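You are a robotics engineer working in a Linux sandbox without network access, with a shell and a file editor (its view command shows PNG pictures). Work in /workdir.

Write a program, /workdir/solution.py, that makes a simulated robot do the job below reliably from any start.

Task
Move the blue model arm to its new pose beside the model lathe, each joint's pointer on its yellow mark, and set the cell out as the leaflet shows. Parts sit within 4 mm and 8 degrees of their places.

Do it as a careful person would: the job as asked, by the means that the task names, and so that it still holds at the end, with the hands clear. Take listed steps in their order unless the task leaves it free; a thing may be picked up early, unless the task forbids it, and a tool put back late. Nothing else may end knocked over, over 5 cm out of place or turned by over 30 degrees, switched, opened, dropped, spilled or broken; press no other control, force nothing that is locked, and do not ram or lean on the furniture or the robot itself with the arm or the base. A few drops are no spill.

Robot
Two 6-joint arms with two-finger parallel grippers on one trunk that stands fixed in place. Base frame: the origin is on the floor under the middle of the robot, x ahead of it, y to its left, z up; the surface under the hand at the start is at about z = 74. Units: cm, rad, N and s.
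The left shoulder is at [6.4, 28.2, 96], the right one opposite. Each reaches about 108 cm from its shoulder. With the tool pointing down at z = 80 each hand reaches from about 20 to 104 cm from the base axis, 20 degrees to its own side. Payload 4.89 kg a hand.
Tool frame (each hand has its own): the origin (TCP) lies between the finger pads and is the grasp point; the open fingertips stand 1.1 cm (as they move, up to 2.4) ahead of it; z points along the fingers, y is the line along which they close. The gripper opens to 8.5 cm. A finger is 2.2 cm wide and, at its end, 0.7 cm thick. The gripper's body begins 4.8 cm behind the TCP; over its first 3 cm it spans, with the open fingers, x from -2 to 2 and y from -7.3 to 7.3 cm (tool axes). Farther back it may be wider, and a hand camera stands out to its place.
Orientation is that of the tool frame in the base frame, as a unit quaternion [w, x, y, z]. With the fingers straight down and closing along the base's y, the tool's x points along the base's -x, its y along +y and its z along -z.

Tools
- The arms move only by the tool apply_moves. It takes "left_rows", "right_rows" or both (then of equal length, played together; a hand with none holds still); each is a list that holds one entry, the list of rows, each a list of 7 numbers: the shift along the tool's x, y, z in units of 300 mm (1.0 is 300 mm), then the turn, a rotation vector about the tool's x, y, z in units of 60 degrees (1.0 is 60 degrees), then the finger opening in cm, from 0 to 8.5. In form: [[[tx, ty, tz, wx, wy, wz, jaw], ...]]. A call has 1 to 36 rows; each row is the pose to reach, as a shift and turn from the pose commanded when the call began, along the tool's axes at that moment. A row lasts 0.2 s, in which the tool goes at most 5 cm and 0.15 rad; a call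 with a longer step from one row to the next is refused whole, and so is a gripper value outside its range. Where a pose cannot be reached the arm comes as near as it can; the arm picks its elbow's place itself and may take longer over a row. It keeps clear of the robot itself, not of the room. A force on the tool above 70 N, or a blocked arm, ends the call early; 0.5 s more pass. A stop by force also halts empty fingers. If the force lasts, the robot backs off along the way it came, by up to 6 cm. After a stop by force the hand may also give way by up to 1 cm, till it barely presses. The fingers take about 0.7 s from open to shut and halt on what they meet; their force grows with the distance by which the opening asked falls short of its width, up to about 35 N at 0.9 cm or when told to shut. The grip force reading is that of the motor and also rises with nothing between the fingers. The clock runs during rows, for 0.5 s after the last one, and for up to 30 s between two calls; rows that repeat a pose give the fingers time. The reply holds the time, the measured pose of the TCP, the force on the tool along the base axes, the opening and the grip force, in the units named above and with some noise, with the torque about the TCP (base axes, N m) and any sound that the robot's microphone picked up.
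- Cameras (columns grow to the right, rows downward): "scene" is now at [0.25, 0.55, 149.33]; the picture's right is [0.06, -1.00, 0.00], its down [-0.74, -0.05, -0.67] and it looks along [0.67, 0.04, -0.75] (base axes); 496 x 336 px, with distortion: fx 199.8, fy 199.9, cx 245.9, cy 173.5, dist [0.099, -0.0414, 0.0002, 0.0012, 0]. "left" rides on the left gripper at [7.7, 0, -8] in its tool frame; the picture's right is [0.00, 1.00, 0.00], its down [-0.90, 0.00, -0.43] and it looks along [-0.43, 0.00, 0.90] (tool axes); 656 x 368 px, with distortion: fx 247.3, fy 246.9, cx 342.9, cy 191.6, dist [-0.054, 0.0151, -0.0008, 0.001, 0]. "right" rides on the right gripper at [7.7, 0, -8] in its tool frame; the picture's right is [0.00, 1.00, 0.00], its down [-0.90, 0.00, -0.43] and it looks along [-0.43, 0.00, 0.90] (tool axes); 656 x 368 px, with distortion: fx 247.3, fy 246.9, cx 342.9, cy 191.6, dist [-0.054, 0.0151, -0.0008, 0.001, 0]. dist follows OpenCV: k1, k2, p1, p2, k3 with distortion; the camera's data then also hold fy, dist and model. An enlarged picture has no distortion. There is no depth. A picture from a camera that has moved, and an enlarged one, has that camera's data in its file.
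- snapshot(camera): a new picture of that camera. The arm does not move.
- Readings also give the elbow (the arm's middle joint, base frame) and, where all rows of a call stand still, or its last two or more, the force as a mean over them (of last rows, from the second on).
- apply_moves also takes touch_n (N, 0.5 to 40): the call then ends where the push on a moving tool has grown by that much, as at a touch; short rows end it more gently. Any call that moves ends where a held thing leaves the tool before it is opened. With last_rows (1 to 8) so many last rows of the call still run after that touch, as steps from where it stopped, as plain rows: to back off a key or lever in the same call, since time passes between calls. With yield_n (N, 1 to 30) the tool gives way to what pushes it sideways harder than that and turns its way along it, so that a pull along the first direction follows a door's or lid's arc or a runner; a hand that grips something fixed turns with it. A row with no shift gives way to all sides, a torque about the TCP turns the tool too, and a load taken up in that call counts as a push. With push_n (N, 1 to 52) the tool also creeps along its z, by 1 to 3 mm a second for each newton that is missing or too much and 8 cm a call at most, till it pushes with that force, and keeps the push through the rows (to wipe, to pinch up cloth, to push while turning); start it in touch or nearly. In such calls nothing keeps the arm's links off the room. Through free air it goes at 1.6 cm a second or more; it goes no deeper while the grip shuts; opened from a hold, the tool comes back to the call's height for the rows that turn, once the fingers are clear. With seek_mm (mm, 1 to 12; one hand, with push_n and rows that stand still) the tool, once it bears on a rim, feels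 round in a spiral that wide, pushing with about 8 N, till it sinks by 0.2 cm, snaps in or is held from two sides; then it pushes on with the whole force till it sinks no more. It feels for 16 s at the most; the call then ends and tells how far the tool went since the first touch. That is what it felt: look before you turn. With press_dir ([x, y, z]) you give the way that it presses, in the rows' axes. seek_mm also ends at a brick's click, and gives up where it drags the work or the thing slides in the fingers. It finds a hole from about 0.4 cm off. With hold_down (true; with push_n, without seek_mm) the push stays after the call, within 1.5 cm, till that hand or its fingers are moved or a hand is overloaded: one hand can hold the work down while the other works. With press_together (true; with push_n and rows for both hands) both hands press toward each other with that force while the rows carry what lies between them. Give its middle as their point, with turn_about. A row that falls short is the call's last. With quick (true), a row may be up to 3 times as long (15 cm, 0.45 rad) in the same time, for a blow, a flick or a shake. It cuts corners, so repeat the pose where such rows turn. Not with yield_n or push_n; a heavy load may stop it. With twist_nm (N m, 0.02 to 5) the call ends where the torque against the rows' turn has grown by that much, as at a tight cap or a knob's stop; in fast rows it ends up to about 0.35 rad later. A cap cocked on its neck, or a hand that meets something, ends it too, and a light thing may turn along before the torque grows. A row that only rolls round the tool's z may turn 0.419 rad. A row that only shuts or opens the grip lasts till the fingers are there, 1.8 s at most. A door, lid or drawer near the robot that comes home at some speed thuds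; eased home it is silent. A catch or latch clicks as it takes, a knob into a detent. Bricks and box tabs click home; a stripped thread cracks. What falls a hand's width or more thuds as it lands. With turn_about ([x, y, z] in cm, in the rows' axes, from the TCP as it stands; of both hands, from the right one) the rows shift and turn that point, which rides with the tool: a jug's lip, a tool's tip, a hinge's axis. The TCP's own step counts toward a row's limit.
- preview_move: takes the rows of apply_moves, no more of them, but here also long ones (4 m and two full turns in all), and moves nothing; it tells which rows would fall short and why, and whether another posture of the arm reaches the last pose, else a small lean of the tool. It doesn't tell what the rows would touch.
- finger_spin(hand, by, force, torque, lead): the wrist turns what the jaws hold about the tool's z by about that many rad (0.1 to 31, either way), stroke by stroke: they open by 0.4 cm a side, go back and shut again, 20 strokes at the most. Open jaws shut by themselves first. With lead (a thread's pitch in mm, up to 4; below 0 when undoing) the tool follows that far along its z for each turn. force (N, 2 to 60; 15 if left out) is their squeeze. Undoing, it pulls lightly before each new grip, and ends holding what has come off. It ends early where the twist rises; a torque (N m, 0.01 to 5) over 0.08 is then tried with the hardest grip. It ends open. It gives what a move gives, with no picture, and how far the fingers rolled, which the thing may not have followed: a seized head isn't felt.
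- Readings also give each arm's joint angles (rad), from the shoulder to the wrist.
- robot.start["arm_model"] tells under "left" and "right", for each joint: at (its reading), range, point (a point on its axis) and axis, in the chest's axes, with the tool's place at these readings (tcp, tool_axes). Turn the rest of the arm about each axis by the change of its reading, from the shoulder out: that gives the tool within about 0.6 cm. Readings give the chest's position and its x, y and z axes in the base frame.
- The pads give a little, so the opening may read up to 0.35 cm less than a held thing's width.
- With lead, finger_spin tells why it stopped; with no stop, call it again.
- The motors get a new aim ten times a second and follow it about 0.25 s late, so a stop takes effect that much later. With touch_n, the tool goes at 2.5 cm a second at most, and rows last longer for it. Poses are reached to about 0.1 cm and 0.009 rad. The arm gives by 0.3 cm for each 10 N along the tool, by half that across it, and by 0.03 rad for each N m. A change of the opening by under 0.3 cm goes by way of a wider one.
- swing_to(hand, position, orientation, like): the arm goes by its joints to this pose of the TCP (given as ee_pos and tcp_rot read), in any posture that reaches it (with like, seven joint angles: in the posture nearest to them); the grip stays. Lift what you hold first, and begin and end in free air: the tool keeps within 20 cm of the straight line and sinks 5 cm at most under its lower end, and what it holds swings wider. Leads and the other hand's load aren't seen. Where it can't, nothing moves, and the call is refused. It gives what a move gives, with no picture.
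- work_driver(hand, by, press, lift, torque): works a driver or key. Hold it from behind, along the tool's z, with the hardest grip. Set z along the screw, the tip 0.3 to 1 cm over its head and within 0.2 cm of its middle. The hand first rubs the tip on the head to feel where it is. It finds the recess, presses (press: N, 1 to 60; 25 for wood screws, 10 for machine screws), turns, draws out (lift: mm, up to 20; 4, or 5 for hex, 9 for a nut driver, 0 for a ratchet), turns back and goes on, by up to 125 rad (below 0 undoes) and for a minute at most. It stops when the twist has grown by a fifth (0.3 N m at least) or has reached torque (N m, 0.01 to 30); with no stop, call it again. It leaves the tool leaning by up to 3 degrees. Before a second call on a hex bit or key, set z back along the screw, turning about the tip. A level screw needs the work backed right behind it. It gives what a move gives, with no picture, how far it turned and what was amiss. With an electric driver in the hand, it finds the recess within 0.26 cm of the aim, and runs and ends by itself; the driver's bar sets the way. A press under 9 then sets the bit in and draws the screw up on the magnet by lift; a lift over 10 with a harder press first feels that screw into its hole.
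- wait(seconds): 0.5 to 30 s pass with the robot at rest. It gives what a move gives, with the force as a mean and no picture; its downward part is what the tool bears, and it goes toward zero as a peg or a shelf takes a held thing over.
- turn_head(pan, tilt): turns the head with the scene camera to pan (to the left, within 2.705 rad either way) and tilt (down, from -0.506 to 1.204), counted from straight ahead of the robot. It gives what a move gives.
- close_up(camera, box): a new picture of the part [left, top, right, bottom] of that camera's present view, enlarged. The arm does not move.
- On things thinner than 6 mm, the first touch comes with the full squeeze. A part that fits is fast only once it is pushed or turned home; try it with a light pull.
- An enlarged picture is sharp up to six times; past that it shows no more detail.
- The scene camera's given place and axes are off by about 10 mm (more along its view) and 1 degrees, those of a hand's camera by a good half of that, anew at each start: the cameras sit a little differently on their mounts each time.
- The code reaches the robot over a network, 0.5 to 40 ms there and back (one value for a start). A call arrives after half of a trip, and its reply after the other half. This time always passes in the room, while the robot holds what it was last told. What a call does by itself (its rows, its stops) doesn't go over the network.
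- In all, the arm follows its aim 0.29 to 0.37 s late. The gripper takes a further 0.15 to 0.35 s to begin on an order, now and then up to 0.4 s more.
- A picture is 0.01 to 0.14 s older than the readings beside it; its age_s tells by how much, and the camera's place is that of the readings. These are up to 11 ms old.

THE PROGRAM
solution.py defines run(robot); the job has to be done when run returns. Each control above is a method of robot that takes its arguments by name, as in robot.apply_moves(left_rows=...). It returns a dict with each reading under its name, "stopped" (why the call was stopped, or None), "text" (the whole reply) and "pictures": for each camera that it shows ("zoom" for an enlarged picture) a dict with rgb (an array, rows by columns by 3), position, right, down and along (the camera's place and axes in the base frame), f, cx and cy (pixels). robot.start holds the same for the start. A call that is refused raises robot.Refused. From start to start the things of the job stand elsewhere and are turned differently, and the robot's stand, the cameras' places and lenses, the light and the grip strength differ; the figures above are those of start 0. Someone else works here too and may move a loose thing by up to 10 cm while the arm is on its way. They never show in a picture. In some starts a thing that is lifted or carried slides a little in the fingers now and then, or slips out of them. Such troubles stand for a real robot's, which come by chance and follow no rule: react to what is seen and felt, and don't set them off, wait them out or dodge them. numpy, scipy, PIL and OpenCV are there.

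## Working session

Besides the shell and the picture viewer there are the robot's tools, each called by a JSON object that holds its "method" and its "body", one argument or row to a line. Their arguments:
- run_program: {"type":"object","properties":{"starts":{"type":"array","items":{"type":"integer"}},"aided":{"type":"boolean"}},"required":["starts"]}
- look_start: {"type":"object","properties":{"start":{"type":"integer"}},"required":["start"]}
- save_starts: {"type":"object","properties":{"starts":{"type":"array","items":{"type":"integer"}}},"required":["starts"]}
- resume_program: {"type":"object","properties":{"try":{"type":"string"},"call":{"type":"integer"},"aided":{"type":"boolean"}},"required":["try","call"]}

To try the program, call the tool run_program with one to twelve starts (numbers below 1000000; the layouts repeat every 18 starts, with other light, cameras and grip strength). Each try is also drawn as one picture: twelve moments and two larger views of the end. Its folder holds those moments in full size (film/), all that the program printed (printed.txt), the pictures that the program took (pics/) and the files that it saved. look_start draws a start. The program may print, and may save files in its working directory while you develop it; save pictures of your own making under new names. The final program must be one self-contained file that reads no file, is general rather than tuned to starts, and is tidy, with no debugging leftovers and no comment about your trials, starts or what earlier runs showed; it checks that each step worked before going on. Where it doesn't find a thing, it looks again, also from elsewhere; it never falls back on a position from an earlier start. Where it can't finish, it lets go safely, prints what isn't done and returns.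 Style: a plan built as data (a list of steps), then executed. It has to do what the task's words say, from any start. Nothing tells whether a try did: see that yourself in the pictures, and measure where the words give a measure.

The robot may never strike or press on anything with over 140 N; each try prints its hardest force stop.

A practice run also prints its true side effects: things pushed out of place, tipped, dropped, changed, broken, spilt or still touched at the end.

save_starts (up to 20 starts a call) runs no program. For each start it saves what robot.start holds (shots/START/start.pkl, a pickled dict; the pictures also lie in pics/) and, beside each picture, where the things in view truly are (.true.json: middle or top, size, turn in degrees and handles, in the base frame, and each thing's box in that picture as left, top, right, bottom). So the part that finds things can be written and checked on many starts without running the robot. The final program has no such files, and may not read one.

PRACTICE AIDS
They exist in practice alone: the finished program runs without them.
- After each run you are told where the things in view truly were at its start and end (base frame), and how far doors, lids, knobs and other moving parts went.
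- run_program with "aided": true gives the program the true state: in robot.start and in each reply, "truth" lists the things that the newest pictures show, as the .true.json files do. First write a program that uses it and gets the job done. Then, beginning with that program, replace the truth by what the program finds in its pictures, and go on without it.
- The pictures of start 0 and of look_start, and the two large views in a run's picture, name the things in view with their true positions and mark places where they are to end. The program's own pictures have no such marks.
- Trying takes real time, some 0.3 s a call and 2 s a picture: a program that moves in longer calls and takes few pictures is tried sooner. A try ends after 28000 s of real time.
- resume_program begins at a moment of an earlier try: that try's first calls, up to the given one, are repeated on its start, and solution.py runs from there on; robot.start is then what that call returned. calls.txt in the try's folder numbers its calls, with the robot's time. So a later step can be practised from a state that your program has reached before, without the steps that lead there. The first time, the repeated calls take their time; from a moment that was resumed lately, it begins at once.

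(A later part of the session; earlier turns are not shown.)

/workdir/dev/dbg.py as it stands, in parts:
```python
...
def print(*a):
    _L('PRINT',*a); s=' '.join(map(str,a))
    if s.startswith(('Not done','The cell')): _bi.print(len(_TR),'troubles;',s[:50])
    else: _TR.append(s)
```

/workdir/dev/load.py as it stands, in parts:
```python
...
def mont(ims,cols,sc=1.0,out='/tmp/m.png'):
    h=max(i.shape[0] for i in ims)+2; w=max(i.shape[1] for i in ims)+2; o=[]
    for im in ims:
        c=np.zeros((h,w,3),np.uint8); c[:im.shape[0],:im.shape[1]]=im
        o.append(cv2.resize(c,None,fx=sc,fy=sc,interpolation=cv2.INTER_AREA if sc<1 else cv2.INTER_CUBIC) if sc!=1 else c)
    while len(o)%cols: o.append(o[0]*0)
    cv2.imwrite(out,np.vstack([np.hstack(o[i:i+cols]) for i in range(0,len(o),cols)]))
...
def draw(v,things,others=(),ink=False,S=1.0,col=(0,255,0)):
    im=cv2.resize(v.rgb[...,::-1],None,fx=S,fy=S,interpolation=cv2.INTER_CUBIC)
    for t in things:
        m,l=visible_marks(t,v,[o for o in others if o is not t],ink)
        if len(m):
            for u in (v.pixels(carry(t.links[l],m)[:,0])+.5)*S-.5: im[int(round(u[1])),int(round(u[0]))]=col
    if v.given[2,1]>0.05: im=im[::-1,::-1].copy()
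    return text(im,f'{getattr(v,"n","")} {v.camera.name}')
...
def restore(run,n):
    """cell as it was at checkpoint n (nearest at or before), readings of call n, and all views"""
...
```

```bash
cd /workdir; cat dev/p7*.py dev/p4*.py
```

```text
# ---------------------------------------------------------------- the cell as it is known

ROOMY, TIGHT = 2.5, 0.6     # the clearance that is sought, and the least that will do
OVER_ALL = BOARD_HEIGHT + TALLEST + 4       # at this height the tool passes over any loose part
STRIDE = np.array([1, 1, 1, 0.25, 0.25, 0.18])      # how many cm a unit of each tool coordinate counts for
SKIM = 2.0                  # how high a part is carried over what lies beneath it


def cheapest_way(costs, is_clear, patience):
    """The nodes after the first on a cheap way from node 0 to node 1, and its cost; legs are checked as needed."""
    to_go = 1.3 * dijkstra(costs, indices=1)
    costs = costs.copy()
    costs[:, 0] = np.inf
    ways, spent = {0: []}, {0: 0.0}
    for _ in range(patience):
        reached = list(ways)
        totals = np.array(list(spent.values()))[:, None] + costs[reached] + to_go
        row, node = np.unravel_index(totals.argmin(), totals.shape)
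        if np.isinf(totals[row, node]):
            break
        last = reached[row]
        if is_clear(last, node):
            ways[node], spent[node] = ways[last] + [node], spent[last] + costs[last, node]
            costs[:, node] = np.inf
            if node == 1:
                return ways[1], spent[1]
        costs[last, node] = np.inf
    return [], np.inf


class Cell:
    """What is known of the table, and how to move and look about in it."""

    def __init__(self, robot):
        self.link = Link(robot)
        self.hands = [Hand(self.link, side) for side in SIDES]
        self.scene = Camera(self.link, "scene")
        self.cameras = {hand: Camera(self.link, hand.side, hand) for hand in self.hands}
        self.board, self.ground, self.fixed = None, [], []
        self.surveys = 0            # how often the whole table has been looked over
        self.parts = {}             # each part as it was last seen
        self.missing = set(PARTS)   # the parts that have to be looked for
        self.seated = {}            # the place of each part that was seen to sit on its pegs
        self.marks = {}             # the angle of each joint's yellow mark
        self.doubtful = set()       # the parts that need a close look before they are gripped
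        self.tried = Counter()      # how often each hand has tried each grasp
        self.chance = np.random.default_rng(0)
        self.calibrated = self.checked = False

    def set_board(self, pose):
        self.board = pose
        self.ground = [Thing(model, pose) for model in (BOARD, TABLE)]
        self.pegs = Thing(PEGS, pose)
        self.fixed = [Thing(model, pose) for model in (LATHE, LEAFLET)]

    def other(self, hand):
        return self.hands[1 - self.hands.index(hand)]

    def nearer(self, point):
        return self.hands[0 if point[1] > 0 else 1]

    def standing(self, *without):
        """Everything that stands up from the table, but for the parts named."""
        return self.fixed + [part for name, part in self.parts.items() if name not in without]

    def spots(self, xs, ys):
        """The points of the table and the board at these x and y of the board's frame, where a part can stand."""
        spots = grid(xs, ys, [-1.2])
        spots[(np.abs(spots[:, :2]) < (22, 15)).all(1), 2] = 0
        spots = carry(self.board, spots[(np.abs(spots[:, 0]) < 64) & (spots[:, 1] > -22)])
        for thing in self.fixed:
            spots = spots[~thing.body.hides(self.board[:3, 3] + [0, 0, 1e4], spots + [0, 0, 0.5], 0.5)]
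        return spots

    def patch(self, xs, ys, height=0.0):
        """The corners of a piece of the table, given in the board's frame."""
        return carry(self.board, grid(xs, ys, [-1.2, height]))

    def on_board(self, pose):
        return inverse(self.board) @ pose

    # -- moving

    def clearance(self, hand, tools, opening, things, near=(), load=np.zeros((0, 3))):
        """How far the arm and its load keep from everything at each of these tool poses, up to ROOMY.

        The ground and the things in near are well known, so the distance from them counts threefold.
        """
        middles, radii = arm_balls(hand.side, tools, opening)
        others, sizes = self.other(hand).balls()
        middles = np.concatenate([middles, carry(tools, load)], 1).reshape(-1, 3)
        radii = np.tile(np.r_[radii, np.zeros(len(load))], len(tools))
        gaps = [(cdist(middles, others) - sizes).min(1) - radii]
        gaps += [3 * thing.body.clearance(middles, radii, ROOMY / 3) for thing in (*self.ground, self.pegs, *near)]
        gaps += [thing.body.clearance(middles, radii, ROOMY) for thing in things]
        return np.minimum(np.min(gaps, 0).reshape(len(tools), -1).min(1), ease(hand.side, tools) / 2 - 1.5)

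    def waypoints(self, ends, count):
        """Tool coordinates through which an empty hand might pass between two ends."""
        tops = OVER_ALL + np.array([0, 5, 11, 18, 26])
        risen = [[x, y, max(z, top), *lean, yaw] for x, y, z, *own, yaw in ends for top in tops for lean in (own, (0, 0))]
        between = ends[0] + np.outer(self.chance.uniform(-0.5, 1.5, count).clip(0, 1), ends[1] - ends[0])
        strays = (self.chance.normal(size=(count, 6)) + [0, 0, 1, 0, 0, 0]) * [1, 1, 1, 1.5, 1.5, 3]
        return np.vstack([risen, between + strays * self.chance.choice([1.5, 4, 12], (count, 1))])

    def relief(self, things, margin):
        """A function that gives, for points, the height of the highest of the things within a margin of them."""
        corner, size, pitch, eye = np.array([20, -85]), np.array([200, 340]), 0.5, np.array([65, 0, 1e5])
        floor = grid(*[start + pitch * np.arange(count) for start, count in zip(corner, size)], [0])
        parts = np.min([thing.body.reached(eye, floor) for thing in things], 0).clip(max=1)
        disc = cv2.getStructuringElement(cv2.MORPH_ELLIPSE, (1 + 2 * round(margin / pitch),) * 2)
        heights = cv2.dilate(np.float32(eye[2] * (1 - parts)).reshape(size), disc)

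        def height(points):
            cells = ((points[..., :2] - corner) / pitch + 0.5).astype(int).clip(0, size - 1)
            return heights[cells[..., 0], cells[..., 1]]
        return height

    def fall(self, tools, load, middle):
        """How far a load would fall from each of these tool poses."""
        x, y, _ = carry(self.on_board(tools), [middle])[:, 0].T
        ground = np.where((np.abs(x) < 22) & (np.abs(y) < 15), 0, np.where((np.abs(x) < 60) & (y > -18), -1.2, -75))
        return (carry(self.on_board(tools), load)[..., 2].min(1) - ground).clip(min=0)

    def low_road(self, side, ends, opening, things, load):
        """Tool coordinates along the way between two ends on which a load, held level, need be lifted least."""
        low, high = ends.min(0) - [24, 12, 0, 0, 0, 90], ends.max(0) + [12, 12, 0, 0, 0, 90]
        places = grid(np.arange(low[0], high[0], 2), np.arange(low[1], high[1], 2), [0], *ends[1, 3:5, None],
                      np.arange(low[5], high[5], 15))
        places = np.vstack([[[x, y, 0, *ends[1, 3:5], yaw] for x, y, *_, yaw in ends], places])
        tools = tools_at(places)
        hull = underside(tools[0], np.vstack([load, skin_of_balls(gripper_balls(opening))]))
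        points = carry(tools, hull)
        floor = np.maximum(self.relief([*self.ground, self.pegs], 1.5)(points) + SKIM, self.relief(things, 2.5)(points) + 2)
        places[:, 2] = (floor - points[..., 2]).max(1)
        fall = self.fall(tools_at(places), hull, load.mean(0))
        fall[ease(side, tools_at(places)) < 8] = 100
        pairs = KDTree(places * STRIDE * [1, 1, 0, 1, 1, 1]).query_pairs(3.5, output_type="ndarray")
        steps = (places[pairs[:, 0]] - places[pairs[:, 1]]) * STRIDE
        costs = norm(steps) + norm(steps[:, [0, 1, 5]]) * fall[pairs].mean(1) + 1e-6
        after = dijkstra(csr_matrix((costs, pairs.T), (len(places),) * 2), False, 1, True)[1]
        way = [0]
        while way[-1] != 1:
            way.append(after[way[-1]])
        road, higher = places[way], places[way]
        higher[:, 2] = cv2.dilate(road[:, 2:3], np.ones((5, 1)))[:, 0]
        return np.unique(np.vstack([road, higher]), axis=0)

    def route(self, hand, start, goal, opening, things, load=np.zeros((0, 3))):
        """The poses at the corners of a clear way between two tool poses, and its cost.

        An empty hand keeps over the loose parts, which may have been moved; a load is kept low, for it may fall.
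        """
        def rooms(places):
            return self.clearance(hand, tools_at(places), opening, things, load=load)

        def is_clear(i, j):
            steps = np.linspace(nodes[i], nodes[j], 2 + int(lengths[i, j] / 1.2))
            wanted = min(1.6, 0.8 * room[i], 0.8 * room[j], room[i], room[j]) - 0.05
            return all(rooms(steps[k::5]).min() > wanted for k in (2, 0, 4, 1, 3) if k < len(steps))

        ends = coordinates(hand.side, np.array([start, goal]))
        if rooms(ends)[1] < 0:
            return [], np.inf
        if len(load):
            road = self.low_road(hand.side, ends, opening, things, load)
            choices = [road, np.vstack([road, *[road[::3] + [0, 0, rise, 0, 0, 0] for rise in (3, 9)]])]
        else:
            choices = [self.waypoints(ends, count) for count in (0, 120, 400)]
        for nodes in choices:
            nodes = np.vstack([ends, nodes])
            room = rooms(nodes)
            usable = (room > min(1.2, room[:2].min())) | (np.arange(len(nodes)) < 2)
            nodes, room = nodes[usable], room[usable]
            lengths, sideways = (cdist(nodes * scale, nodes * scale) for scale in (STRIDE, STRIDE * [1, 1, 0, 1, 1, 1]))
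            risk = self.fall(tools_at(nodes), load, load.mean(0)) if len(load) else 3 * (nodes[:, 2] < OVER_ALL - 0.1)
            risk = risk + (ROOMY - room) / 2
            way, cost = cheapest_way(8 + lengths + sideways * (risk + risk[:, None]) / 2, is_clear, 900)
            if way:
                return list(tools_at(nodes[way])), cost
        return [], np.inf

    def travel(self, hand, goal):
        """Take the empty hand to a pose; tell whether there was a way."""
        corners, _ = self.route(hand, hand.aim, goal, hand.opening, self.standing())
        hand.go(*corners, pace=FREE)
        return bool(corners)

    def park(self, *hands):
        for hand in hands:
            if apart(hand.aim, hand.rest)[0] > 2 and not self.travel(hand, hand.rest):
                raise Trouble(f"the {hand.side} hand has no way back to rest")

    # -- looking

    def shoot(self, camera, points):
        balls = [np.concatenate(both) for both in zip(*[hand.balls() for hand in self.hands])]
        return camera.shoot(points, balls)

    def look(self, hand, points, azimuth, elevation, distance, others=()):
        """A picture of the points, or None if there is no place near the one named from which they show.

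        At azimuth 0 the camera looks from the board's front toward its back, at 90 toward its left.
        """
        camera = self.cameras[hand]
        target = (points.min(0) + points.max(0)) / 2
        for steeper, farther in ((0, 0), (0, 6), (10, 0), (10, 6), (20, 6)):
            tool = camera.viewpoint(target, heading(self.board) + 90 + azimuth, min(elevation + steeper, 85),
                                    distance + farther)
            eye = (tool @ camera.seat)[:3, 3]
            if (in_sight(eye, points, self.other(hand).balls(), others).mean() > 0.7
                    and self.clearance(hand, tool[None], hand.opening, self.standing())[0] > 0.9 * ROOMY
                    and self.travel(hand, tool)):
                return self.shoot(camera, points)
        return None

    def look_round(self, hand, points, azimuths, elevation, distance, others, count=2):
        """Pictures of the points from up to count sides that differ well."""
        views = {}
        for azimuth in azimuths:
            if len(views) < count and all(abs(wrap(azimuth - taken)) >= 45 for taken in views):
                view = self.look(hand, points, azimuth, elevation, distance, others)
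                views.update({azimuth: view} if view else {})
        return list(views.values())

# ---------------------------------------------------------------- the robot's arms

SIDES = {"left": 1, "right": -1}
SHOULDER = np.array([6.0, 42.0, 96.0])
UPPER_ARM, FOREARM, WRIST_ASIDE, WRIST_AHEAD, WRIST_TO_TCP = 42.5, 39.2, 13.4, 10.0, 24.2
JOINT_RANGES = np.array([[-170, -95, 18, -66, 20, -175], [170, 112, 164, 273, 160, 175]])
ROWS_PER_CALL, REST_ROWS = 36, 3
GRIP = 17.0     # the squeeze, in N, that holds any of the parts; a much harder one may crush them
FREE, CARRYING, GENTLE = (3.8, 7.8), (2.2, 6.0), (1.0, 3.5)   # cm and degrees per row at the most


def posture(side, tools):
    """For each tool pose the six joint angles, and the places of the joints along the arm."""
    mirror = np.array([1, SIDES[side], 1])
    x, z = tools[:, :3, 0] * mirror, tools[:, :3, 2] * mirror
    wrist = tools[:, :3, 3] * mirror - WRIST_TO_TCP * z - SHOULDER
    pan = np.arctan2(wrist[:, 1], wrist[:, 0]) + np.arcsin((WRIST_ASIDE / norm(wrist[:, :2])).clip(max=1))
    ahead = np.c_[np.cos(pan), np.sin(pan), 0 * pan]
    aside = np.c_[-np.sin(pan), np.cos(pan), 0 * pan]
    axis = np.cross(z, aside)
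    axis /= norm(axis)[:, None]
    end = wrist - WRIST_AHEAD * axis + WRIST_ASIDE * aside
    bend = np.arccos(((dot(end, end) - UPPER_ARM ** 2 - FOREARM ** 2) / (2 * UPPER_ARM * FOREARM)).clip(-1, 1))
    lift = (np.arctan2(dot(end, ahead), end[:, 2])
            - np.arctan2(FOREARM * np.sin(bend), UPPER_ARM + FOREARM * np.cos(bend)))
    elbow = UPPER_ARM * (np.sin(lift)[:, None] * ahead + np.cos(lift)[:, None] * [0, 0, 1])
    angles = np.c_[-pan, lift, bend, lift + bend + np.pi / 2 - np.arctan2(dot(axis, ahead), axis[:, 2]),
                   np.arccos(-dot(z, aside)), np.arctan2(dot(np.cross(axis, x), z), -dot(axis, x))]
    inward = WRIST_ASIDE * aside
    joints = np.stack([-inward, elbow - inward, elbow, end, end - inward, wrist], 1)
    return np.degrees(angles), (joints + SHOULDER) * mirror


def ease(side, tools):
    """How many degrees the joints keep from their ends at each tool pose; below zero if it is out of reach."""
    angles = posture(side, tools)[0]
    return np.minimum(angles - JOINT_RANGES[0], JOINT_RANGES[1] - angles).min(1)


def gripper_balls(gap):
    """Balls (x, y, z, radius) that enclose the gripper, in the tool's frame."""
    tip = 5.715 * np.sqrt(1 - (0.655 - (8.5 - gap) / 11.43) ** 2) - 3.22
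    finger = [(x, gap / 2 + 0.55, tip - z, 0.6) for x in (-0.55, 0.55) for z in (0.55, 1.6, 2.7)]
    finger += [(0, gap / 2 + 1.25, tip - 4.0, 1.25), (0, gap / 3 + 3.0, -4.7, 1.6),
               (0, gap / 6 + 4.3, -7.5, 1.9), (0, 1.8, -6.8, 2.0)]
    rest = [(0, 0, z, 3.9) for z in (-11, -14.5, -18, -21)]
    rest += [(-4.4, 0, -10.2, 2.7), (8.6, 0, -10, 2.4), (5.5, 0, -12.5, 2.2)]
    return np.array(finger + [(x, -y, z, r) for x, y, z, r in finger] + rest)


def skin_of_balls(balls):
    ways = grid(*[[-1, 0, 1]] * 3)
    ways = ways[ways.any(1)]
    return (balls[:, None, :3] + balls[:, None, 3:] * ways / norm(ways)[:, None]).reshape(-1, 3)


def underside(pose, points):
    """Those of a frame's points that are the lowest in their columns, with the frame at this pose."""
    columns = np.round(carry(pose, points)[:, :2] / 1.2)
    order = np.argsort(carry(pose, points)[:, 2])
    return points[order[np.unique(columns[order], axis=0, return_index=True)[1]]]


def arm_balls(side, tools, gap):
    """The middles of balls that enclose a whole arm at each of the tool poses, and their radii."""
    joints = posture(side, tools)[1]
    gripper = gripper_balls(gap)
    middles, radii = [carry(tools, gripper[:, :3])], list(gripper[:, 3])
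    for i, (count, radius) in enumerate([(7, 6.8), (2, 7.0), (7, 5.5), (3, 5.6), (2, 5.4)]):
        parts = np.linspace(0, 1, count + 1)[1:, None]
        middles.append(joints[:, i, None] + parts * (joints[:, i + 1] - joints[:, i])[:, None])
        radii += [radius] * count
    return np.concatenate(middles, 1), np.array(radii)


def coordinates(side, tools):
    """For each tool pose its place, its lean about two level axes of its own, and its yaw as the wrist counts it."""
    angles = posture(side, tools)[0]
    swing = np.cross([0, 0, -1], tools[:, :3, 2])
    swing *= (np.arccos(-tools[:, 2, 2].clip(-1, 1)) / np.maximum(norm(swing), 1e-9))[:, None]
    upright = Rotation.from_rotvec(-swing).as_matrix() @ tools[:, :3, :3]
    about = SIDES[side] * (angles[:, 5] - angles[:, 0])
    yaw = about + wrap(np.degrees(np.arctan2(-upright[:, 0, 1], upright[:, 1, 1])) - about)
    own = Rotation.from_rotvec(np.outer(-yaw, [0, 0, 1]), degrees=True).apply(np.degrees(swing))
    return np.c_[tools[:, :3, 3], own[:, :2], yaw]


def tools_at(places):
    """The reverse of coordinates."""
    poses = np.tile(np.eye(4), (len(places), 1, 1))
    poses[:, :3, :3] = (Rotation.from_rotvec(places[:, 5:] * [0, 0, 1], degrees=True)
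                        * Rotation.from_rotvec(places[:, 3:] * [1, 1, 0], degrees=True)).as_matrix()
    poses[:, :3, 3] = places[:, :3]
    return poses @ tool_down(0)


def straight(side, start, end):
    """The way between two tool poses, turning as the wrist can: poses for the parts of it gone."""
    first, last = coordinates(side, np.array([start, end]))
    return lambda parts: tools_at(first + np.outer(parts, last - first))


def extent(way):
    """The length and the turn that a way would have if it went at its greatest rates throughout."""
    poses = way(np.linspace(0, 1, 9))
    cosines = ((poses[:-1, :3, :3] * poses[1:, :3, :3]).sum((1, 2)) - 1) / 2
    return 8 * np.array([norm(np.diff(poses[:, :3, 3], axis=0)).max(), np.degrees(np.arccos(cosines.clip(-1, 1))).max()])


def stations(way, pitch=(1.2, 5.0)):
    """Poses along a way, at most so many cm and degrees apart."""
    return way(np.linspace(0, 1, 2 + int((extent(way) / pitch).max())))


class Link:
    """The line to the robot; it keeps the newest readings."""

    def __init__(self, robot):
        self.robot = robot
        self.readings = dict(robot.start)

    def call(self, control, **arguments):
        try:
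            reply = getattr(self.robot, control)(**arguments)
        except self.robot.Refused as refusal:
            raise Trouble(f"{control} was refused: {refusal}") from None
        self.readings.update(reply)
        return reply


class Hand:
    """One of the robot's hands.  Rows count from the commanded pose, which aim keeps track of."""

    def __init__(self, link, side):
        self.link, self.side = link, side
        self.aim = self.pose
        self.rest = shift(34, SIDES[side] * 47, 110) @ tool_down(0)
        self.opening = min(self.gap, 8.5)
        self.holds = self.grasp = None      # the name of the part that it grips, and how
        self.load = None                    # the pose in the tool's frame of the part that it carries
        self.way_out = None                 # where it draws back to from a part that it is closing in on

    @property
    def pose(self):
        w, x, y, z = self.link.readings[self.side + "_tcp_rot"]
        pose = shift(*self.link.readings[self.side + "_ee_pos"])
        pose[:3, :3] = Rotation.from_quat([x, y, z, w]).as_matrix()
        return pose

    @property
    def gap(self):
        return self.link.readings[self.side + "_finger_gap"]

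    @property
    def pinches(self):
        return self.gap > self.opening + 0.18

    @property
    def force(self):
        return np.array(self.link.readings[self.side + "_force"], float)

    def balls(self):
        middles, radii = arm_balls(self.side, self.pose[None], self.gap)
        return middles[0], radii

    def send(self, poses, **options):
        """Run one row for each pose; tell whether all of them ran."""
        back = inverse(self.aim)
        rows = [[*(step_of(back @ pose) / np.repeat([30, 60], 3)).tolist(), float(self.opening)] for pose in poses]
        stopped = self.link.call("apply_moves", **{self.side + "_rows": [rows]}, **options)["stopped"]
        distance, angle = apart(poses[-1], self.pose)
        if stopped or "push_n" in options or distance > 1.5 or angle > 5:
            self.aim = self.pose
            return not stopped and "push_n" in options
        self.aim = poses[-1]
        if norm(self.force) < 8 and not self.pinches:
            self.aim = self.aim @ nudge(0.15 * step_of(inverse(self.aim) @ self.pose))
        return True

    def glide(self, way, pace, settle=True, **options):
        """Go along a way, starting and stopping softly; tell whether its end was reached."""
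        size = extent(way)
        count = int(np.ceil(1.5 * (size / pace).max())) + 1
        if count > ROWS_PER_CALL - REST_ROWS or size[1] > 170:
            return (self.glide(lambda parts: way(parts / 2), pace, False, **options)
                    and self.glide(lambda parts: way(0.5 + parts / 2), pace, settle, **options))
        parts = np.r_[np.arange(1, count + 1) / count, np.ones(REST_ROWS if settle else 0)]
        return self.send(way(parts * parts * (3 - 2 * parts)), **options)

    def go(self, *poses, pace=GENTLE, **options):
        for pose in poses:
            if not self.glide(straight(self.side, self.aim, pose), pace, pose is poses[-1], **options):
                raise Trouble(f"the {self.side} hand was stopped on its way")

    def set_fingers(self, opening):
        self.opening = opening
        self.send([self.aim] * 6)

    def squeeze(self, width):
        """Close the fingers on something about so wide, no harder than need be."""
        for short in (0.45, 0.77, 1.1):
            self.set_fingers(max(width - short, 0.0))
            if self.link.readings[self.side + "_grasp_force"] > GRIP:
                break
```

```bash
cd /workdir; cat dev/lg.sh; cat dev/dbg.py; cat dev/load.py; W=200 dev/lg.sh 021_start9 310 320
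```

```text
#!/bin/bash
# lg.sh RUN from to : compact log
awk -v a=${2:-0} -v b=${3:-99999} '$1+0>=a && $1+0<=b' /workdir/runs/$1/log.txt | sed -E 's/ t *[0-9.]+ c *[0-9]+ +/ /; s/  +/ /g; s/ true tilt 0//; s/; the commanded pos.*//; s/stopped in row/row/; s/< credit/bo/' | cut -c1-${W:-200}

# ================= dev hooks (not part of the final program)
import functools as _ft, pickle as _pk, base64 as _b64, time as _tm
_TN={'model plinth':PLINTH,'model station':STATION,'model drilling machine':DRILL,'model magazine':MAGAZINE,'model fence':FENCE,'blue model arm':ARM}
_DEPTH=[0]; _CELL=[None]; _CK={}
def _f(x): return np.array2string(np.asarray(x,float),precision=2,suppress_small=True,separator=' ',max_line_width=300)
def _L(*a): log(f"{SPY.n:4d} t{_CELL[0].link.readings.get('clock',0):6.1f} c{_tm.process_time():5.0f} "+'  '*_DEPTH[0],*a)
def _err(t):
    L=_CELL[0].link.readings.get('truth')
    if not L: return ''
    J={u['name']:u['now'] for u in L if 'now' in u}; best=None
    for u in L:
        if _TN.get(u['name']) is t.model:
            P=shift(*u['centre'][:2],u['foot_top_z'][0])@turn('z',u['yaw'])
            for k in range(t.model.same):
                e=np.r_[(t.pose-P)[:3,3],wrap(heading(t.pose)-u['yaw']-360*k/t.model.same)]
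                if best is None or norm(e[:3])+abs(e[3])/100<norm(best[0][:3])+abs(best[0][3])/100: best=(e,u['tilt'])
    if best is None: return 'no truth'
    s=f"ERR {_f(best[0])} true tilt {best[1]}"
    if t.model is ARM: s+=' trueJ '+_f([J.get('model '+k,np.nan) for k in ('turret','upper arm','forearm','wrist')])
    return s
def _th(t):
    if t is None: return 'None'
    p=_CELL[0].on_board(t.pose)
    return f"{t.model.name} {_f(p[:3,3])} yaw {heading(p):.1f} lean {lean(p):.1f} "+(_f(t.angles) if t.model is ARM else '')+' '+_err(t)
def _short(a):
    if isinstance(a,Hand): return a.side
    if isinstance(a,Model): return a.name
    if isinstance(a,(str,int,float,tuple)): return str(a)
    if isinstance(a,Carry): return f"[{a.name} {a.hand.side} g{PARTS[a.name].grasps.index(a.grasp)} to {_f(_CELL[0].on_board(a.goal)[:3,3])} {heading(_CELL[0].on_board(a.goal)):.0f} cost {a.cost:.1f}]"
    if isinstance(a,list) and a and isinstance(a[0],int): return str(a)
    return ''
def _hook(name,after=None,quiet=False):
    f=globals()[name]
    @_ft.wraps(f)
    def g(*a,**k):
        if not quiet: _L('>',name,*[s for s in map(_short,a) if s])
        _DEPTH[0]+=1
        try: r=f(*a,**k)
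        except Trouble as t:
            _L('TROUBLE in',name,t) if not getattr(t,'said',0) else None; t.said=1; raise
        finally: _DEPTH[0]-=1
        if after: _L('<',name,after(r,*a,**k))
        return r
    globals()[name]=g
    for s in PLAN:
        if s.act is f: s.act=g
_hook('survey',lambda r,c:''.join('\n      '+n+' '+_th(t) for n,t in c.parts.items())+f'\n      board {_f(c.board[:3,3])} {heading(c.board):.2f} missing {c.missing} doubtful {c.doubtful}')
_hook('credit',lambda r,t,counts,s:f"{r>0} sup {support(counts):.2f} n {counts[...,0].sum():.0f} fill {_f(likeness(t,s,t.links[None])[:,0])}",True)
_hook('examine',lambda r,c,h,n,*a:_th(c.parts[n])+f' seated {c.seated.get(n)} doubtful {n in c.doubtful}')
_hook('track',lambda r,*a:_th(r),True)
_hook('next_carry',lambda r,*a:_short(r),True)
_hook('grip',lambda r,c,h,*a:f'gap {h.gap:.2f}')
_hook('follow_load',lambda r,*a:'SLID' if r else 'same',True)
_hook('read_dial',lambda r,a,j,*b:f'{j} {r}',True)
_hook('joint_path',lambda r,*a:_f(r).replace('\n','') if r else None,True)
_hook('best_lead',lambda r,c,h,G,p:G.index(r) if r else None,True)
_hook('set_down',lambda r,c,h,g:f'off goal {_f(step_of(inverse(g)@c.parts[h.holds].pose))}')
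for _n in 'find_missing review release perform set_out let_go read_marks steady_base turn_joints lead free_base check_all carry_over'.split(): _hook(_n)
_send=Hand.send
def _send2(s,poses,**o):
    r=_send(s,poses,**o); R=s.link.readings
    heard=[l.strip() for l in R['text'].splitlines() if 'heard' in l]
    if o or not r or heard or norm(s.force)>6 or s.holds:
        _L('send',s.side,len(poses),{k:v for k,v in o.items() if k!='press_dir'},r,'miss',_f((s.pose-poses[-1])[:3,3]),f'{apart(s.pose,poses[-1])[1]:.1f}','F',_f(s.force),f'gap {s.gap:.2f}',R['stopped'] or '',*heard)
    return r
Hand.send=_send2
_ALLG=[g for m in (PLINTH,ARM,STATION,DRILL,MAGAZINE,FENCE) for g in m.grasps]+BASE_GRASPS+FOREARM_GRASPS+HAND_GRASPS
def _save(c):
    d={k:(v.copy() if hasattr(v,'copy') else v) for k,v in vars(c).items() if k not in('link','hands','scene','cameras','ground','fixed','pegs','parts','tried','chance')}
    d['parts']={n:(t.pose,t.angles) for n,t in c.parts.items()}
    d['cams']=[{k:v for k,v in vars(m).items() if k not in('link','hand')} for m in (c.scene,*c.cameras.values())]
    d['hands']=[{**{k:v for k,v in vars(h).items() if k!='link'},'grasp':_ALLG.index(h.grasp) if h.grasp in _ALLG else None} for h in c.hands]
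    _CK[SPY.n]=d; _pk.dump(_CK,open('ck.pkl','wb'))
_init=Cell.__init__
def _init2(c,robot):
    _CELL[0]=c
    if 'RESUME' not in globals(): return _init(c,robot)
    d=_pk.loads(_b64.b64decode(RESUME))
    robot.start=dict(robot.start); robot.start['pictures']={n:dict(f=1,cx=1,cy=1,rgb=np.zeros((2,2,3)),position=[0,0,0],right=[1,0,0],down=[0,1,0],along=[0,0,1]) for n in('scene','left','right')}
    _init(c,robot)
    for m,v in zip((c.scene,*c.cameras.values()),d.pop('cams')): vars(m).update(v)
    for h,v in zip(c.hands,d.pop('hands')): vars(h).update(v); h.grasp=None if v['grasp'] is None else _ALLG[v['grasp']]
    c.parts={n:Thing(PARTS[n],*v) for n,v in d.pop('parts').items()}
    vars(c).update(d); c.set_board(c.board)
Cell.__init__=_init2
class _Stop(BaseException): pass
for _s in PLAN:
    def _act(c,f=_s.act,s=_s):
        if c.calibrated: _save(c)
        if globals().get('STOP_AT') and STOP_AT in s.aim: raise _Stop
        _L('=== STEP',s.aim); f(c)
    _s.act=_act
_run0=run
def run(robot):
    try: _run0(robot)
    except _Stop: pass
import builtins as _bi
_TR=[]
def print(*a):
    _L('PRINT',*a); s=' '.join(map(str,a))
    if s.startswith(('Not done','The cell')): _bi.print(len(_TR),'troubles;',s[:50])
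    else: _TR.append(s)
import glob,sys,os,pickle,json,time
for _f in sorted(glob.glob('/workdir/dev/p[0-9]_*.py')): exec(compile(open(_f).read(),_f,'exec'),globals())
np.set_printoptions(suppress=True,linewidth=220,precision=3)
def mont(ims,cols,sc=1.0,out='/tmp/m.png'):
    h=max(i.shape[0] for i in ims)+2; w=max(i.shape[1] for i in ims)+2; o=[]
    for im in ims:
        c=np.zeros((h,w,3),np.uint8); c[:im.shape[0],:im.shape[1]]=im
        o.append(cv2.resize(c,None,fx=sc,fy=sc,interpolation=cv2.INTER_AREA if sc<1 else cv2.INTER_CUBIC) if sc!=1 else c)
    while len(o)%cols: o.append(o[0]*0)
    cv2.imwrite(out,np.vstack([np.hstack(o[i:i+cols]) for i in range(0,len(o),cols)]))
def records(run):
    out=[]
    with open(glob.glob(f'/workdir/runs/{run}/rec.pkl')[0],'rb') as f:
        while True:
            try: out.append(pickle.load(f))
            except EOFError: return out
def zooms(run): return [(i,k['camera'],r) for i,(n,k,r) in enumerate(records(run)) if n=='close_up']
def upright(p):
    im=p['rgb'][...,::-1].copy(); return im[::-1,::-1].copy() if p['down'][2]>0.05 else im
def text(im,s,y=14): cv2.putText(im,str(s),(3,y),0,0.5,(0,255,0),1); return im
class Fake:
    Refused=RuntimeError
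    def __init__(s,start): s.start=start
def rebuild(run):
    """cell and views (with .n = call number, .truth) from a record"""
    rec=records(run); cell=Cell(Fake(rec[0][2])); cams={c.name:c for c in [cell.scene,*cell.cameras.values()]}; views=[]
    for i,(n,k,r) in enumerate(rec):
        cell.link.readings.update(r)
        if n=='close_up':
            v=View(cams[k['camera']],r['pictures']['zoom'],[np.concatenate(b) for b in zip(*[h.balls() for h in cell.hands])])
            v.n=i; v.truth=r.get('truth'); v.rgb=r['pictures']['zoom']['rgb']; v.tools={h.side:h.pose for h in cell.hands}; views.append(v)
    return cell,views
def draw(v,things,others=(),ink=False,S=1.0,col=(0,255,0)):
    im=cv2.resize(v.rgb[...,::-1],None,fx=S,fy=S,interpolation=cv2.INTER_CUBIC)
    for t in things:
        m,l=visible_marks(t,v,[o for o in others if o is not t],ink)
        if len(m):
            for u in (v.pixels(carry(t.links[l],m)[:,0])+.5)*S-.5: im[int(round(u[1])),int(round(u[0]))]=col
    if v.given[2,1]>0.05: im=im[::-1,::-1].copy()
    return text(im,f'{getattr(v,"n","")} {v.camera.name}')
NAMES={'model plinth':PLINTH,'model station':STATION,'model drilling machine':DRILL,'model magazine':MAGAZINE,'model fence':FENCE,'blue model arm':ARM}
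def truths(lists):
    seen={}; joints={}
    for L in lists:
        for t in L or []:
            if t['name'] in NAMES: seen[(t['name'],round(t['centre'][0]/3),round(t['centre'][1]/3)) if t['name']=='model fence' else t['name']]=t
            elif 'now' in t: joints[t['name']]=t['now']
    out=[]
    for t in seen.values():
        m=NAMES[t['name']]; T=shift(*t['centre'][:2],t['foot_top_z'][0])@turn('z',t['yaw'])
        if t['tilt']>3: T=shift(*t['centre'])@turn('y',-t['tilt'])@turn('z',t['yaw'])@shift(z=-t['size'][2]/2)
        out.append(Thing(m,T,np.array([joints.get('model '+k,d) for k,d in zip(('turret','upper arm','forearm','wrist'),(0,-30,60,15))]) if m is ARM else (0,0,0,0)))
    return out
def calibrated(run):
    cell,views=rebuild(run); f=f'/tmp/cal_{run}.pkl'; cams=[cell.scene,*cell.cameras.values()]
    if not os.path.exists(f):
        cell.set_board(spot_board(views[0])); b,c=fit(cell.ground[0],views[:1],cell.fixed,[5,5,0,0,0,5],[3,1.5,.8]); cell.set_board(b.pose)
        b,c=fit(b,views[:18],cell.fixed,[5,5,0,0,0,3],[4,2.5,1.5,.8,.5],cams); cell.set_board(b.pose)
        b,c=fit(b,views[:18],cell.fixed,[5,5,0,0,0,3],[.5,.3,.2,.15],cams,True)
        pickle.dump((b.pose,[c.mount for c in cams]),open(f,'wb'))
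    b,ms=pickle.load(open(f,'rb')); cell.set_board(b)
    for c,m in zip(cams,ms): c.mount=m
    return cell,views
RUNS=[os.path.basename(p) for p in sorted(glob.glob('/workdir/runs/01[23]_*'))]
def whiten(cell,views):
    pts=carry(cell.board,grid(spread(-21,21,1),spread(-14,2,1),[0]))
    for c in [cell.scene,*cell.cameras.values()]:
        c.white=np.median(np.vstack([sample(v.tone,v.pixels(pts)[None])[0][v.shows(pts,cell.fixed)] for v in views if v.camera is c]),0)
def spots(cell,xs,ys):
    g=grid(xs,ys,[-1.2]); g[(np.abs(g[:,0])<22)&(np.abs(g[:,1])<15),2]=0
    g=carry(cell.board,g); ok=np.ones(len(g),bool)
    for t in cell.fixed: ok&=~t.body.hides(g[0]+[0,0,1e4],g+[0,0,.5],1.0)
    return g[ok]
def err(t,T):
    best=None
    for u in T:
        if u.model is t.model:
            for k in range(t.model.same):
                s=step_of(inverse(u.pose@turn('z',360*k/t.model.same))@t.pose); s[:2]=(t.pose-u.pose)[:2,3]
                if best is None or norm(s[:3])+abs(s[5])/100<norm(best[:3])+abs(best[5])/100: best=np.r_[s,(np.array(t.angles)-u.angles)]
    return best if t.model is ARM or best is None else best[:6]
class _Cam:
    def __init__(s,name,mount): s.hand=None; s.name=name; s.mount=mount; s.white=np.zeros(3)
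def oldviews(run,names):
    cams={'left':_Cam('left',nudge([-.445,-.135,-1.462,.056,.585,.279])),'right':_Cam('right',nudge([-.112,.227,-1.17,.086,.351,-.42]))}; out=[]
    for p in pickle.load(open(glob.glob(f'/workdir/runs/{run}*/pics.pkl')[0],'rb')):
        if p['name'] in names:
            v=View(cams[p['hand']],p,(np.array([[0,0,-999.]]),np.array([1.]))); v.rgb=p['rgb']; v.n=p['name']; out.append(v)
    return out
def layout(k):
    st=pickle.load(open(f'/workdir/shots/{k}/start.pkl','rb')); cell=Cell(Fake(st))
    L=[json.load(open(f))['things'] for f in glob.glob(f'/workdir/shots/{k}/pics/*.true.json')]; T=truths(L)
    p=st['pictures']['scene']; v=View(cell.scene,p,None); cell.set_board(spot_board(v)); v.balls=[np.concatenate(b) for b in zip(*[h.balls() for h in cell.hands])]; b=cell.board; cell.rough=b
    cell.set_board(shift(59+5*round((b[0,3]+2*(k==15)-59)/5),5*round(b[1,3]/5),75.2)@turn('z',-90))
    for t in T:
        n=[n for n in PARTS if PARTS[n] is t.model and n not in cell.parts][0]; cell.parts[n]=replace(t,angles=np.array(FOLDED,float))
    for h in cell.hands: put(cell,h,shift(34,SIDES[h.side]*47,110)@tool_down(0))
    return cell
def put(cell,h,pose):
    q=Rotation.from_matrix(pose[:3,:3]).as_quat(); cell.link.readings[h.side+'_tcp_rot']=[q[3],*q[:3]]; cell.link.readings[h.side+'_ee_pos']=pose[:3,3].tolist(); h.aim=pose
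_ALLG=[g for m in (PLINTH,ARM,STATION,DRILL,MAGAZINE,FENCE) for g in m.grasps]+BASE_GRASPS+FOREARM_GRASPS+HAND_GRASPS
def restore(run,n):
    """cell as it was at checkpoint n (nearest at or before), readings of call n, and all views"""
    ck=pickle.load(open(glob.glob(f'/workdir/runs/{run}/ck.pkl')[0],'rb')); d=ck[max(k for k in ck if k<=n)]; rec=records(run)
    st=dict(rec[0][2]); st['pictures']={n:dict(f=1,cx=1,cy=1,rgb=np.zeros((2,2,3)),position=[0,0,0],right=[1,0,0],down=[0,1,0],along=[0,0,1]) for n in('scene','left','right')}
    c=Cell(Fake(st)); cams={m.name:m for m in (c.scene,*c.cameras.values())}
    for m,v in zip(cams.values(),d.pop('cams')): vars(m).update(v)
    for h,v in zip(c.hands,d.pop('hands')): vars(h).update(v); h.grasp=None if v['grasp'] is None else _ALLG[v['grasp']]
    c.parts={n:Thing(PARTS[n],*v) for n,v in d.pop('parts').items()}; vars(c).update(d); c.set_board(c.board)
    views={}
    for i,(nm,k,r) in enumerate(rec):
        c.link.readings.update(r)
        if i==n: keep=dict(c.link.readings)
        if nm=='close_up':
            v=View(cams[k['camera']],r['pictures']['zoom'],[np.concatenate(b) for b in zip(*[h.balls() for h in c.hands])])
            v.n=i; v.truth=r.get('truth'); v.rgb=r['pictures']['zoom']['rgb']; v.tools={h.side:h.pose for h in c.hands}; views[i]=v
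    c.link.readings=keep
    if n not in ck:
        for h in c.hands: h.aim=h.pose
    return c,views
def rectify(v,T,o,u,w,ur,wr,S=60):
    """plane through o (frame T) spanned by u (right), w (up); ticks each cm"""
    us=np.arange(ur[0],ur[1],1/S); ws=np.arange(wr[1],wr[0],-1/S)
    P=np.array(o,float)+us[None,:,None]*np.array(u)+ws[:,None,None]*np.array(w)
    im=sample(v.rgb[...,::-1].copy(),v.pixels(carry(T,P.reshape(-1,3))).reshape(len(ws),len(us),2))
    im=(255*(im/255.)**0.6).astype(np.uint8)
    for a in np.arange(np.ceil(ur[0]),ur[1],1):
        for b in np.arange(np.ceil(wr[0]),wr[1],1): cv2.circle(im,(int((a-ur[0])*S),int((wr[1]-b)*S)),2 if a==0 or b==0 else 1,(0,0,255) if a==0 or b==0 else (0,255,0),-1)
    return im
 310 send right 5 {} True miss [-0.01 0.02 0.04] 0.4 F [ 0.1 -0.2 -1.8] gap 5.42 
 311 send right 10 {'touch_n': 8} True miss [0.04 0. 0.25] 0.5 F [-1.6 -0.8 2.2] gap 5.42 
 311 < set_down off goal [ 0.03 0.13 -0.05 0.36 -0.13 -0.26]
 311 > release right
 313 > examine right drill
 319 bo False sup 0.90 n 249 fill [-77.86 311.45]
 319 bo False sup 0.90 n 249 fill [-77.92 311.48]
 319 bo False sup 0.94 n 249 fill [-84.15 310.61]
 319 bo False sup 0.94 n 249 fill [-84.15 310.61]
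 319 bo False sup 0.28 n 163 fill [-75.71 298.2 ]
 319 bo False sup 0.26 n 125 fill [-17.78 258.49]
 319 TROUBLE in examine a close look does not show the drill where it should be
 319 PRINT set the drill on its pegs: a close look does not show the drill where it should be
 319 > let_go
 319 === STEP find the parts
 319 > find_missing
```

```bash
cd /workdir; cat > /tmp/v1.py <<'E'
exec(open('/workdir/dev/load.py').read())
ims=[]
for run,n in (('021_start9',319),('021_start51',319),('021_start52',312),('021_start37',238)):
    c,views=restore(run,n)
    vs=[views[k] for k in sorted(views) if k<=n][-2:]
    for v in vs:
        ims.append(draw(v,[]))
        print(run,v.n,v.camera.name,v.camera.white, np.median(v.tone.reshape(-1,3),0))
mont(ims,2,0.8)
E
python3 /tmp/v1.py; cat dev/p3*.py
```

```text
021_start9 317 right [5.13  5.185 5.181] [4.948 4.892 4.79 ]
021_start9 319 right [5.13  5.185 5.181] [4.994 5.003 5.   ]
021_start51 317 right [5.125 5.142 5.101] [4.914 4.821 4.696]
021_start51 319 right [5.125 5.142 5.101] [4.928 4.879 4.834]
021_start52 310 right [5.137 5.094 5.064] [4.877 4.718 4.597]
021_start52 312 right [5.137 5.094 5.064] [4.958 4.901 4.879]
021_start37 236 right [5.31  5.264 5.145] [5.24  5.152 5.045]
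021_start37 238 right [5.31  5.264 5.145] [5.142 5.102 5.003]

# ---------------------------------------------------------------- the things of the cell

JOINTS = ("turret", "shoulder", "elbow", "wrist")
DETENT = 15.0
FOLDED = (0, -30, 60, 15)   # the joint angles from which a search for the model arm sets out
DIALS = ((2.42, 0, 2.2), (0, 1.54, 1.72), (1.42, 1.33, 0), (1.1, 1.0, 0))    # what each pointer points at, on its link
PEG_HEIGHT = 1.1


def arm_links(angles):
    """The poses of the model arm's five links in the frame of its base."""
    turret = turn("z", angles[0])
    upper = turret @ shift(z=6.0) @ turn("y", angles[1])
    fore = upper @ shift(z=10.5) @ turn("y", angles[2])
    hand = fore @ shift(x=9.5) @ turn("y", angles[3])
    return np.array([np.eye(4), turret, upper, fore, hand])


@dataclass(eq=False)
class Grasp:
    tool: np.ndarray        # the tool's pose on the link
    width: float
    opening: float
    link: int = 0
    merit: float = 0.0      # how many cm of clearance it is worth over the other grasps


@dataclass(eq=False)
class Sign:
    """A mark that tells how a thing is turned: a point on it, one beside it, and how their tones differ."""
    on: tuple
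    beside: tuple
    differs: np.ndarray
    link: int = 0


BRIGHTER, DARKER = np.array([1.1, 1.1, 1.1]), np.array([-2.5, -2.5, -2.5])
REDDER = np.array([3.0, 0, -3.0])


@dataclass(eq=False)
class Model:
    name: str
    solids: list
    foot: tuple = (0, 0)    # its size in x and y
    places: tuple = ()      # where it belongs on the board
    signs: list = field(default_factory=list)
    grasps: list = field(default_factory=list)
    alike: int = 1          # in how many turns about z its outline is much the same
    same: int = 1           # in how many it is quite the same


@dataclass(eq=False, frozen=True)
class Thing:
    model: Model
    pose: np.ndarray
    angles: tuple = FOLDED
    pivot: np.ndarray = field(default_factory=shift)    # the frame on it along and about which it is varied

    @cached_property
    def links(self):
        return self.pose @ arm_links(self.angles)

    @cached_property
    def body(self):
        return Body(self.model.solids, self.links)

    def skin(self, pitch):
        return np.vstack([carry(self.links[s.link], s.skin(pitch)) for s in self.model.solids])

    def varied(self, step):
        """The thing after a shift (three numbers), a turn (three) and a move of its joints (four)."""
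        return replace(self, pose=self.pose @ self.pivot @ nudge(step) @ inverse(self.pivot),
                       angles=self.angles + step[6:10])

    def freedom(self, slack):
        """How far it may be off in each of those ten ways; only the model arm has joints."""
        slack = slack if self.model.solids[-1].link else slack[:6]
        return np.r_[slack, np.zeros(10 - len(slack))]

    def tool(self, grasp):
        return self.links[grasp.link] @ grasp.tool


def top_grasps(height, width, opening, yaws, along=(0,), tilts=(0,), merit=0.0):
    """Grasps from above, also off the middle and leaning about the line of closing."""
    return [Grasp(shift(z=height) @ turn("z", yaw) @ shift(x=x) @ turn("y", tilt) @ tool_down(0),
                  width, opening, merit=merit - abs(x) / 3 - abs(tilt) / 30)
            for yaw in yaws for x in along for tilt in tilts]


def limb_grasps(link, point, tilts, width, opening):
    """Grasps across a link of the model arm; the first of the tilts is the best."""
    return [Grasp(shift(*point) @ turn("y", tilt) @ tool_down(yaw), width, opening, link,
                  merit=-abs(tilt - tilts[0]) / 40 - 0.5 * (link == 2 and yaw == 0))
            for tilt in tilts for yaw in (180, 0)]


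PLINTH = Model("plinth", [
    box("dark", 5.6, 5.6, (0, 2.2)),
    box("dark", 5.6, 5.6, (0.94, 0.96), fine=20),
    rod("grey", 0.4, "z", (2.2, 3.15), (-1.5, 0, 0), fine=20),
    rod("grey", 0.25, "z", (2.2, 3.2), (1.5, 0, 0), fine=20),
], (5.6, 5.6), [(7.5, -8.5, 0)], [Sign((0, -2.52, 2.2), (x, -2.4, 2.2), BRIGHTER) for x in (-1, 1)],
    top_grasps(2.3, 5.6, 7.6, (0, 90, 180, 270), tilts=(0, -15, 15)), alike=4)

ARM = Model("arm", [
    rod("blue", 2.8, "z", (0, 2.2)),
    rod("blue", 1.95, "z", (2.2, 3.2), link=1),
    box("blue", 2.4, 2.65, (3.2, 6), link=1, fine=np.inf),
    rod("blue", 2.1, "y", 3.0, (0, 0, 6), link=1),
    rod("dark", 1.28, "y", 3.6, (0, 0, 6), link=1),
    box("blue", 2.2, 2.0, (0, 10.5), link=2, taper=(0.135, 0)),
    rod("blue", 1.78, "y", 2.6, (0, 0, 10.5), link=2),
    rod("dark", 0.98, "y", 3.2, (0, 0, 10.5), link=2),
    box("blue", 1.58, 1.6, (0, 9.5), turn("y", 90), link=3, taper=(0.175, 0)),
    box("light", (-3.6, 0), 1.4, 1.85, link=3),
    rod("blue", 1.4, "y", 1.9, (9.5, 0, 0), link=3),
    rod("dark", 0.66, "y", 2.5, (9.5, 0, 0), link=3),
    rod("blue", 0.65, "x", (0, 2.7), link=4),
    rod("dark", 0.78, "x", (2.7, 3.9), link=4),
    rod("grey", 1.08, "x", (3.9, 4.3), link=4),
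], (5.6, 5.6), [(7.5, -8.5, 2.2)], [Sign((0, -2.8, 0.85), (x, -2.62, 0.85), REDDER) for x in (-1, 1)],
    limb_grasps(2, (0, 0, 5.2), (52, 42, 62, -10, -30), 2.0, 4.2)
    + [Grasp(turn("z", yaw) @ shift(0, -0.9, 2.5) @ turn("x", tilt) @ tool_down(270), 5.6, 7.2, merit=-1.0)
       for yaw in range(0, 360, 10) for tilt in (45, 55, 62)])
BASE_GRASPS = [Grasp(turn("z", yaw) @ shift(0, -0.9, 2.1) @ turn("x", tilt) @ tool_down(90), 5.6, 8.0,
                     merit=-abs(yaw + 30) / 20) for yaw, tilt in ((-30, 57), (-42, 56), (-15, 60), (0, 60))]
FOREARM_GRASPS = limb_grasps(3, (6.0, 0, 0.9), (-25, -35, -15, -45, -55), 1.6, 4.0)
HAND_GRASPS = [replace(grasp, tool=grasp.tool @ shift(z=-1))
               for grasp in limb_grasps(4, (3.5, 0, 0), (-20, -5, -35, 10, 25), 2.1, 4.0)]

STATION = Model("station", [
    box("light", 4.8, 6.4, (0, 5.84)),
    box("grey", 5.0, 6.6, (5.84, 6.0)),
    box("grey", 3.8, (-3.22, -3.2), (0.9, 4.2), fine=np.inf),
    box("dark", (-1.16, 0.18), 5.16, (6.0, 6.38)),
    rod("light", 0.88, "z", (6.0, 6.28), (1.3, 1.23, 0)),
    box("yellow", (1.43, 1.7), (-3.1, -1.6), (6.0, 7.8)),
], (4.8, 6.4), [(15, -2.5, 0)], [Sign((x, -2.35, 7.2), (1.3, -0.6, 6.0), REDDER) for x in (1.43, 1.7)],
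    top_grasps(4.5, 5.0, 7.0, (90, 270), tilts=(0, -20, 20))
    + top_grasps(4.5, 6.6, 8.5, (0, 180), tilts=(0, -20, 20), merit=-0.5), alike=2)

DRILL = Model("drill", [
    box("grey", 5.4, 10, (0, 16.5)),
    box("dark", (-2.72, -2.7), 8.6, (7.6, 12.5), fine=np.inf),
    box("light", (-2.72, -2.7), 9.2, (1.3, 5.8), fine=np.inf),
], (5.4, 10), [(16.5, 8.8, 0)],
    [Sign((-0.2, -5, 10.2), (-0.2, -5, 14), REDDER), Sign((-2.72, 0, 11.6), (-2.72, 0, 14.5), DARKER / 2)],
    top_grasps(13.7, 5.4, 7.6, (90, 270), tilts=(0, -15, 15)), alike=2)

MAGAZINE = Model("magazine", [
    box("dark", 4, 4, (0, 1.2)),
    rod("grey", 0.87, "z", (1.2, 5.8)),
    *[rod("grey", 0.18, "z", (1.2, 7), (x, y, 0)) for x in (-0.89, 0.89) for y in (-0.89, 0.89)],
], (4, 4), [(-2, -10.5, 0)],
    [Sign((0, y, 1.2), (x, 1.2 * y, 1.2), DARKER) for y in (-1.25, 1.25) for x in (-0.8, 0.8)],
    top_grasps(5.2, 2.1, 4.4, (0, 90, 180, 270), tilts=(0, -20, 20)), alike=4, same=2)

FENCE = Model("fence", [
    box("yellow", 2.2, 10, (0, 0.95)),
    box("yellow", 0.6, 10, (8.4, 10)),
    box("yellow", 0.6, (-5, -4.44), (0.95, 8.4)),
    box("yellow", 0.6, (4.44, 5), (0.95, 8.4)),
], (2.2, 10), [(20.5, -8, 0), (-19.37, -8, 0)],
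    grasps=top_grasps(9.2, 0.6, 3.0, (90, 270), along=(0, -2, 2), tilts=(0, -20, 20)), alike=2, same=2)

PARTS = {"drill": DRILL, "arm": ARM, "first fence": FENCE, "second fence": FENCE,      # the biggest first
         "station": STATION, "plinth": PLINTH, "magazine": MAGAZINE}
FLAT_ON_BOARD = (PLINTH, STATION, DRILL, MAGAZINE, FENCE)

# What is fixed stands in the board's frame, whose origin is the middle of its top.
BOARD = Model("board", [box("board", 44, 30, (-1.2, 0))])
BOARD_HEIGHT = 75.2
PARKED, PARKED_RADIUS = (-10.5, -8), 3.03
TALLEST = 19.0
TABLE = Model("table", [box("table", 130, (-22, 50), (-4, -1.2))])
PEGS = Model("pegs", [box("grey", 0.8, 0.75 * model.foot[1], (0, PEG_HEIGHT), shift(*place))
                      for model in FLAT_ON_BOARD for place in model.places])
LATHE = Model("lathe", [
    box("light", (-19, 10), (5.4, 14.6), (0, 6.8)),
    box("light", (-19, -8.6), (5.3, 14.6), (6.8, 14.3)),
    box("light", (0.5, 10), (5.3, 14.6), (6.8, 14.3)),
    box("grey", (-8.6, 0.5), (8.5, 14.8), (6.8, 14.2)),
])
LEAFLET = Model("leaflet", [
    box("table", 46, (20, 44), (-1.2, 9.8)),
    box("light", 42, (0, 1), (0, 33), shift(0, 22, 9.8) @ turn("x", -36)),
])
```

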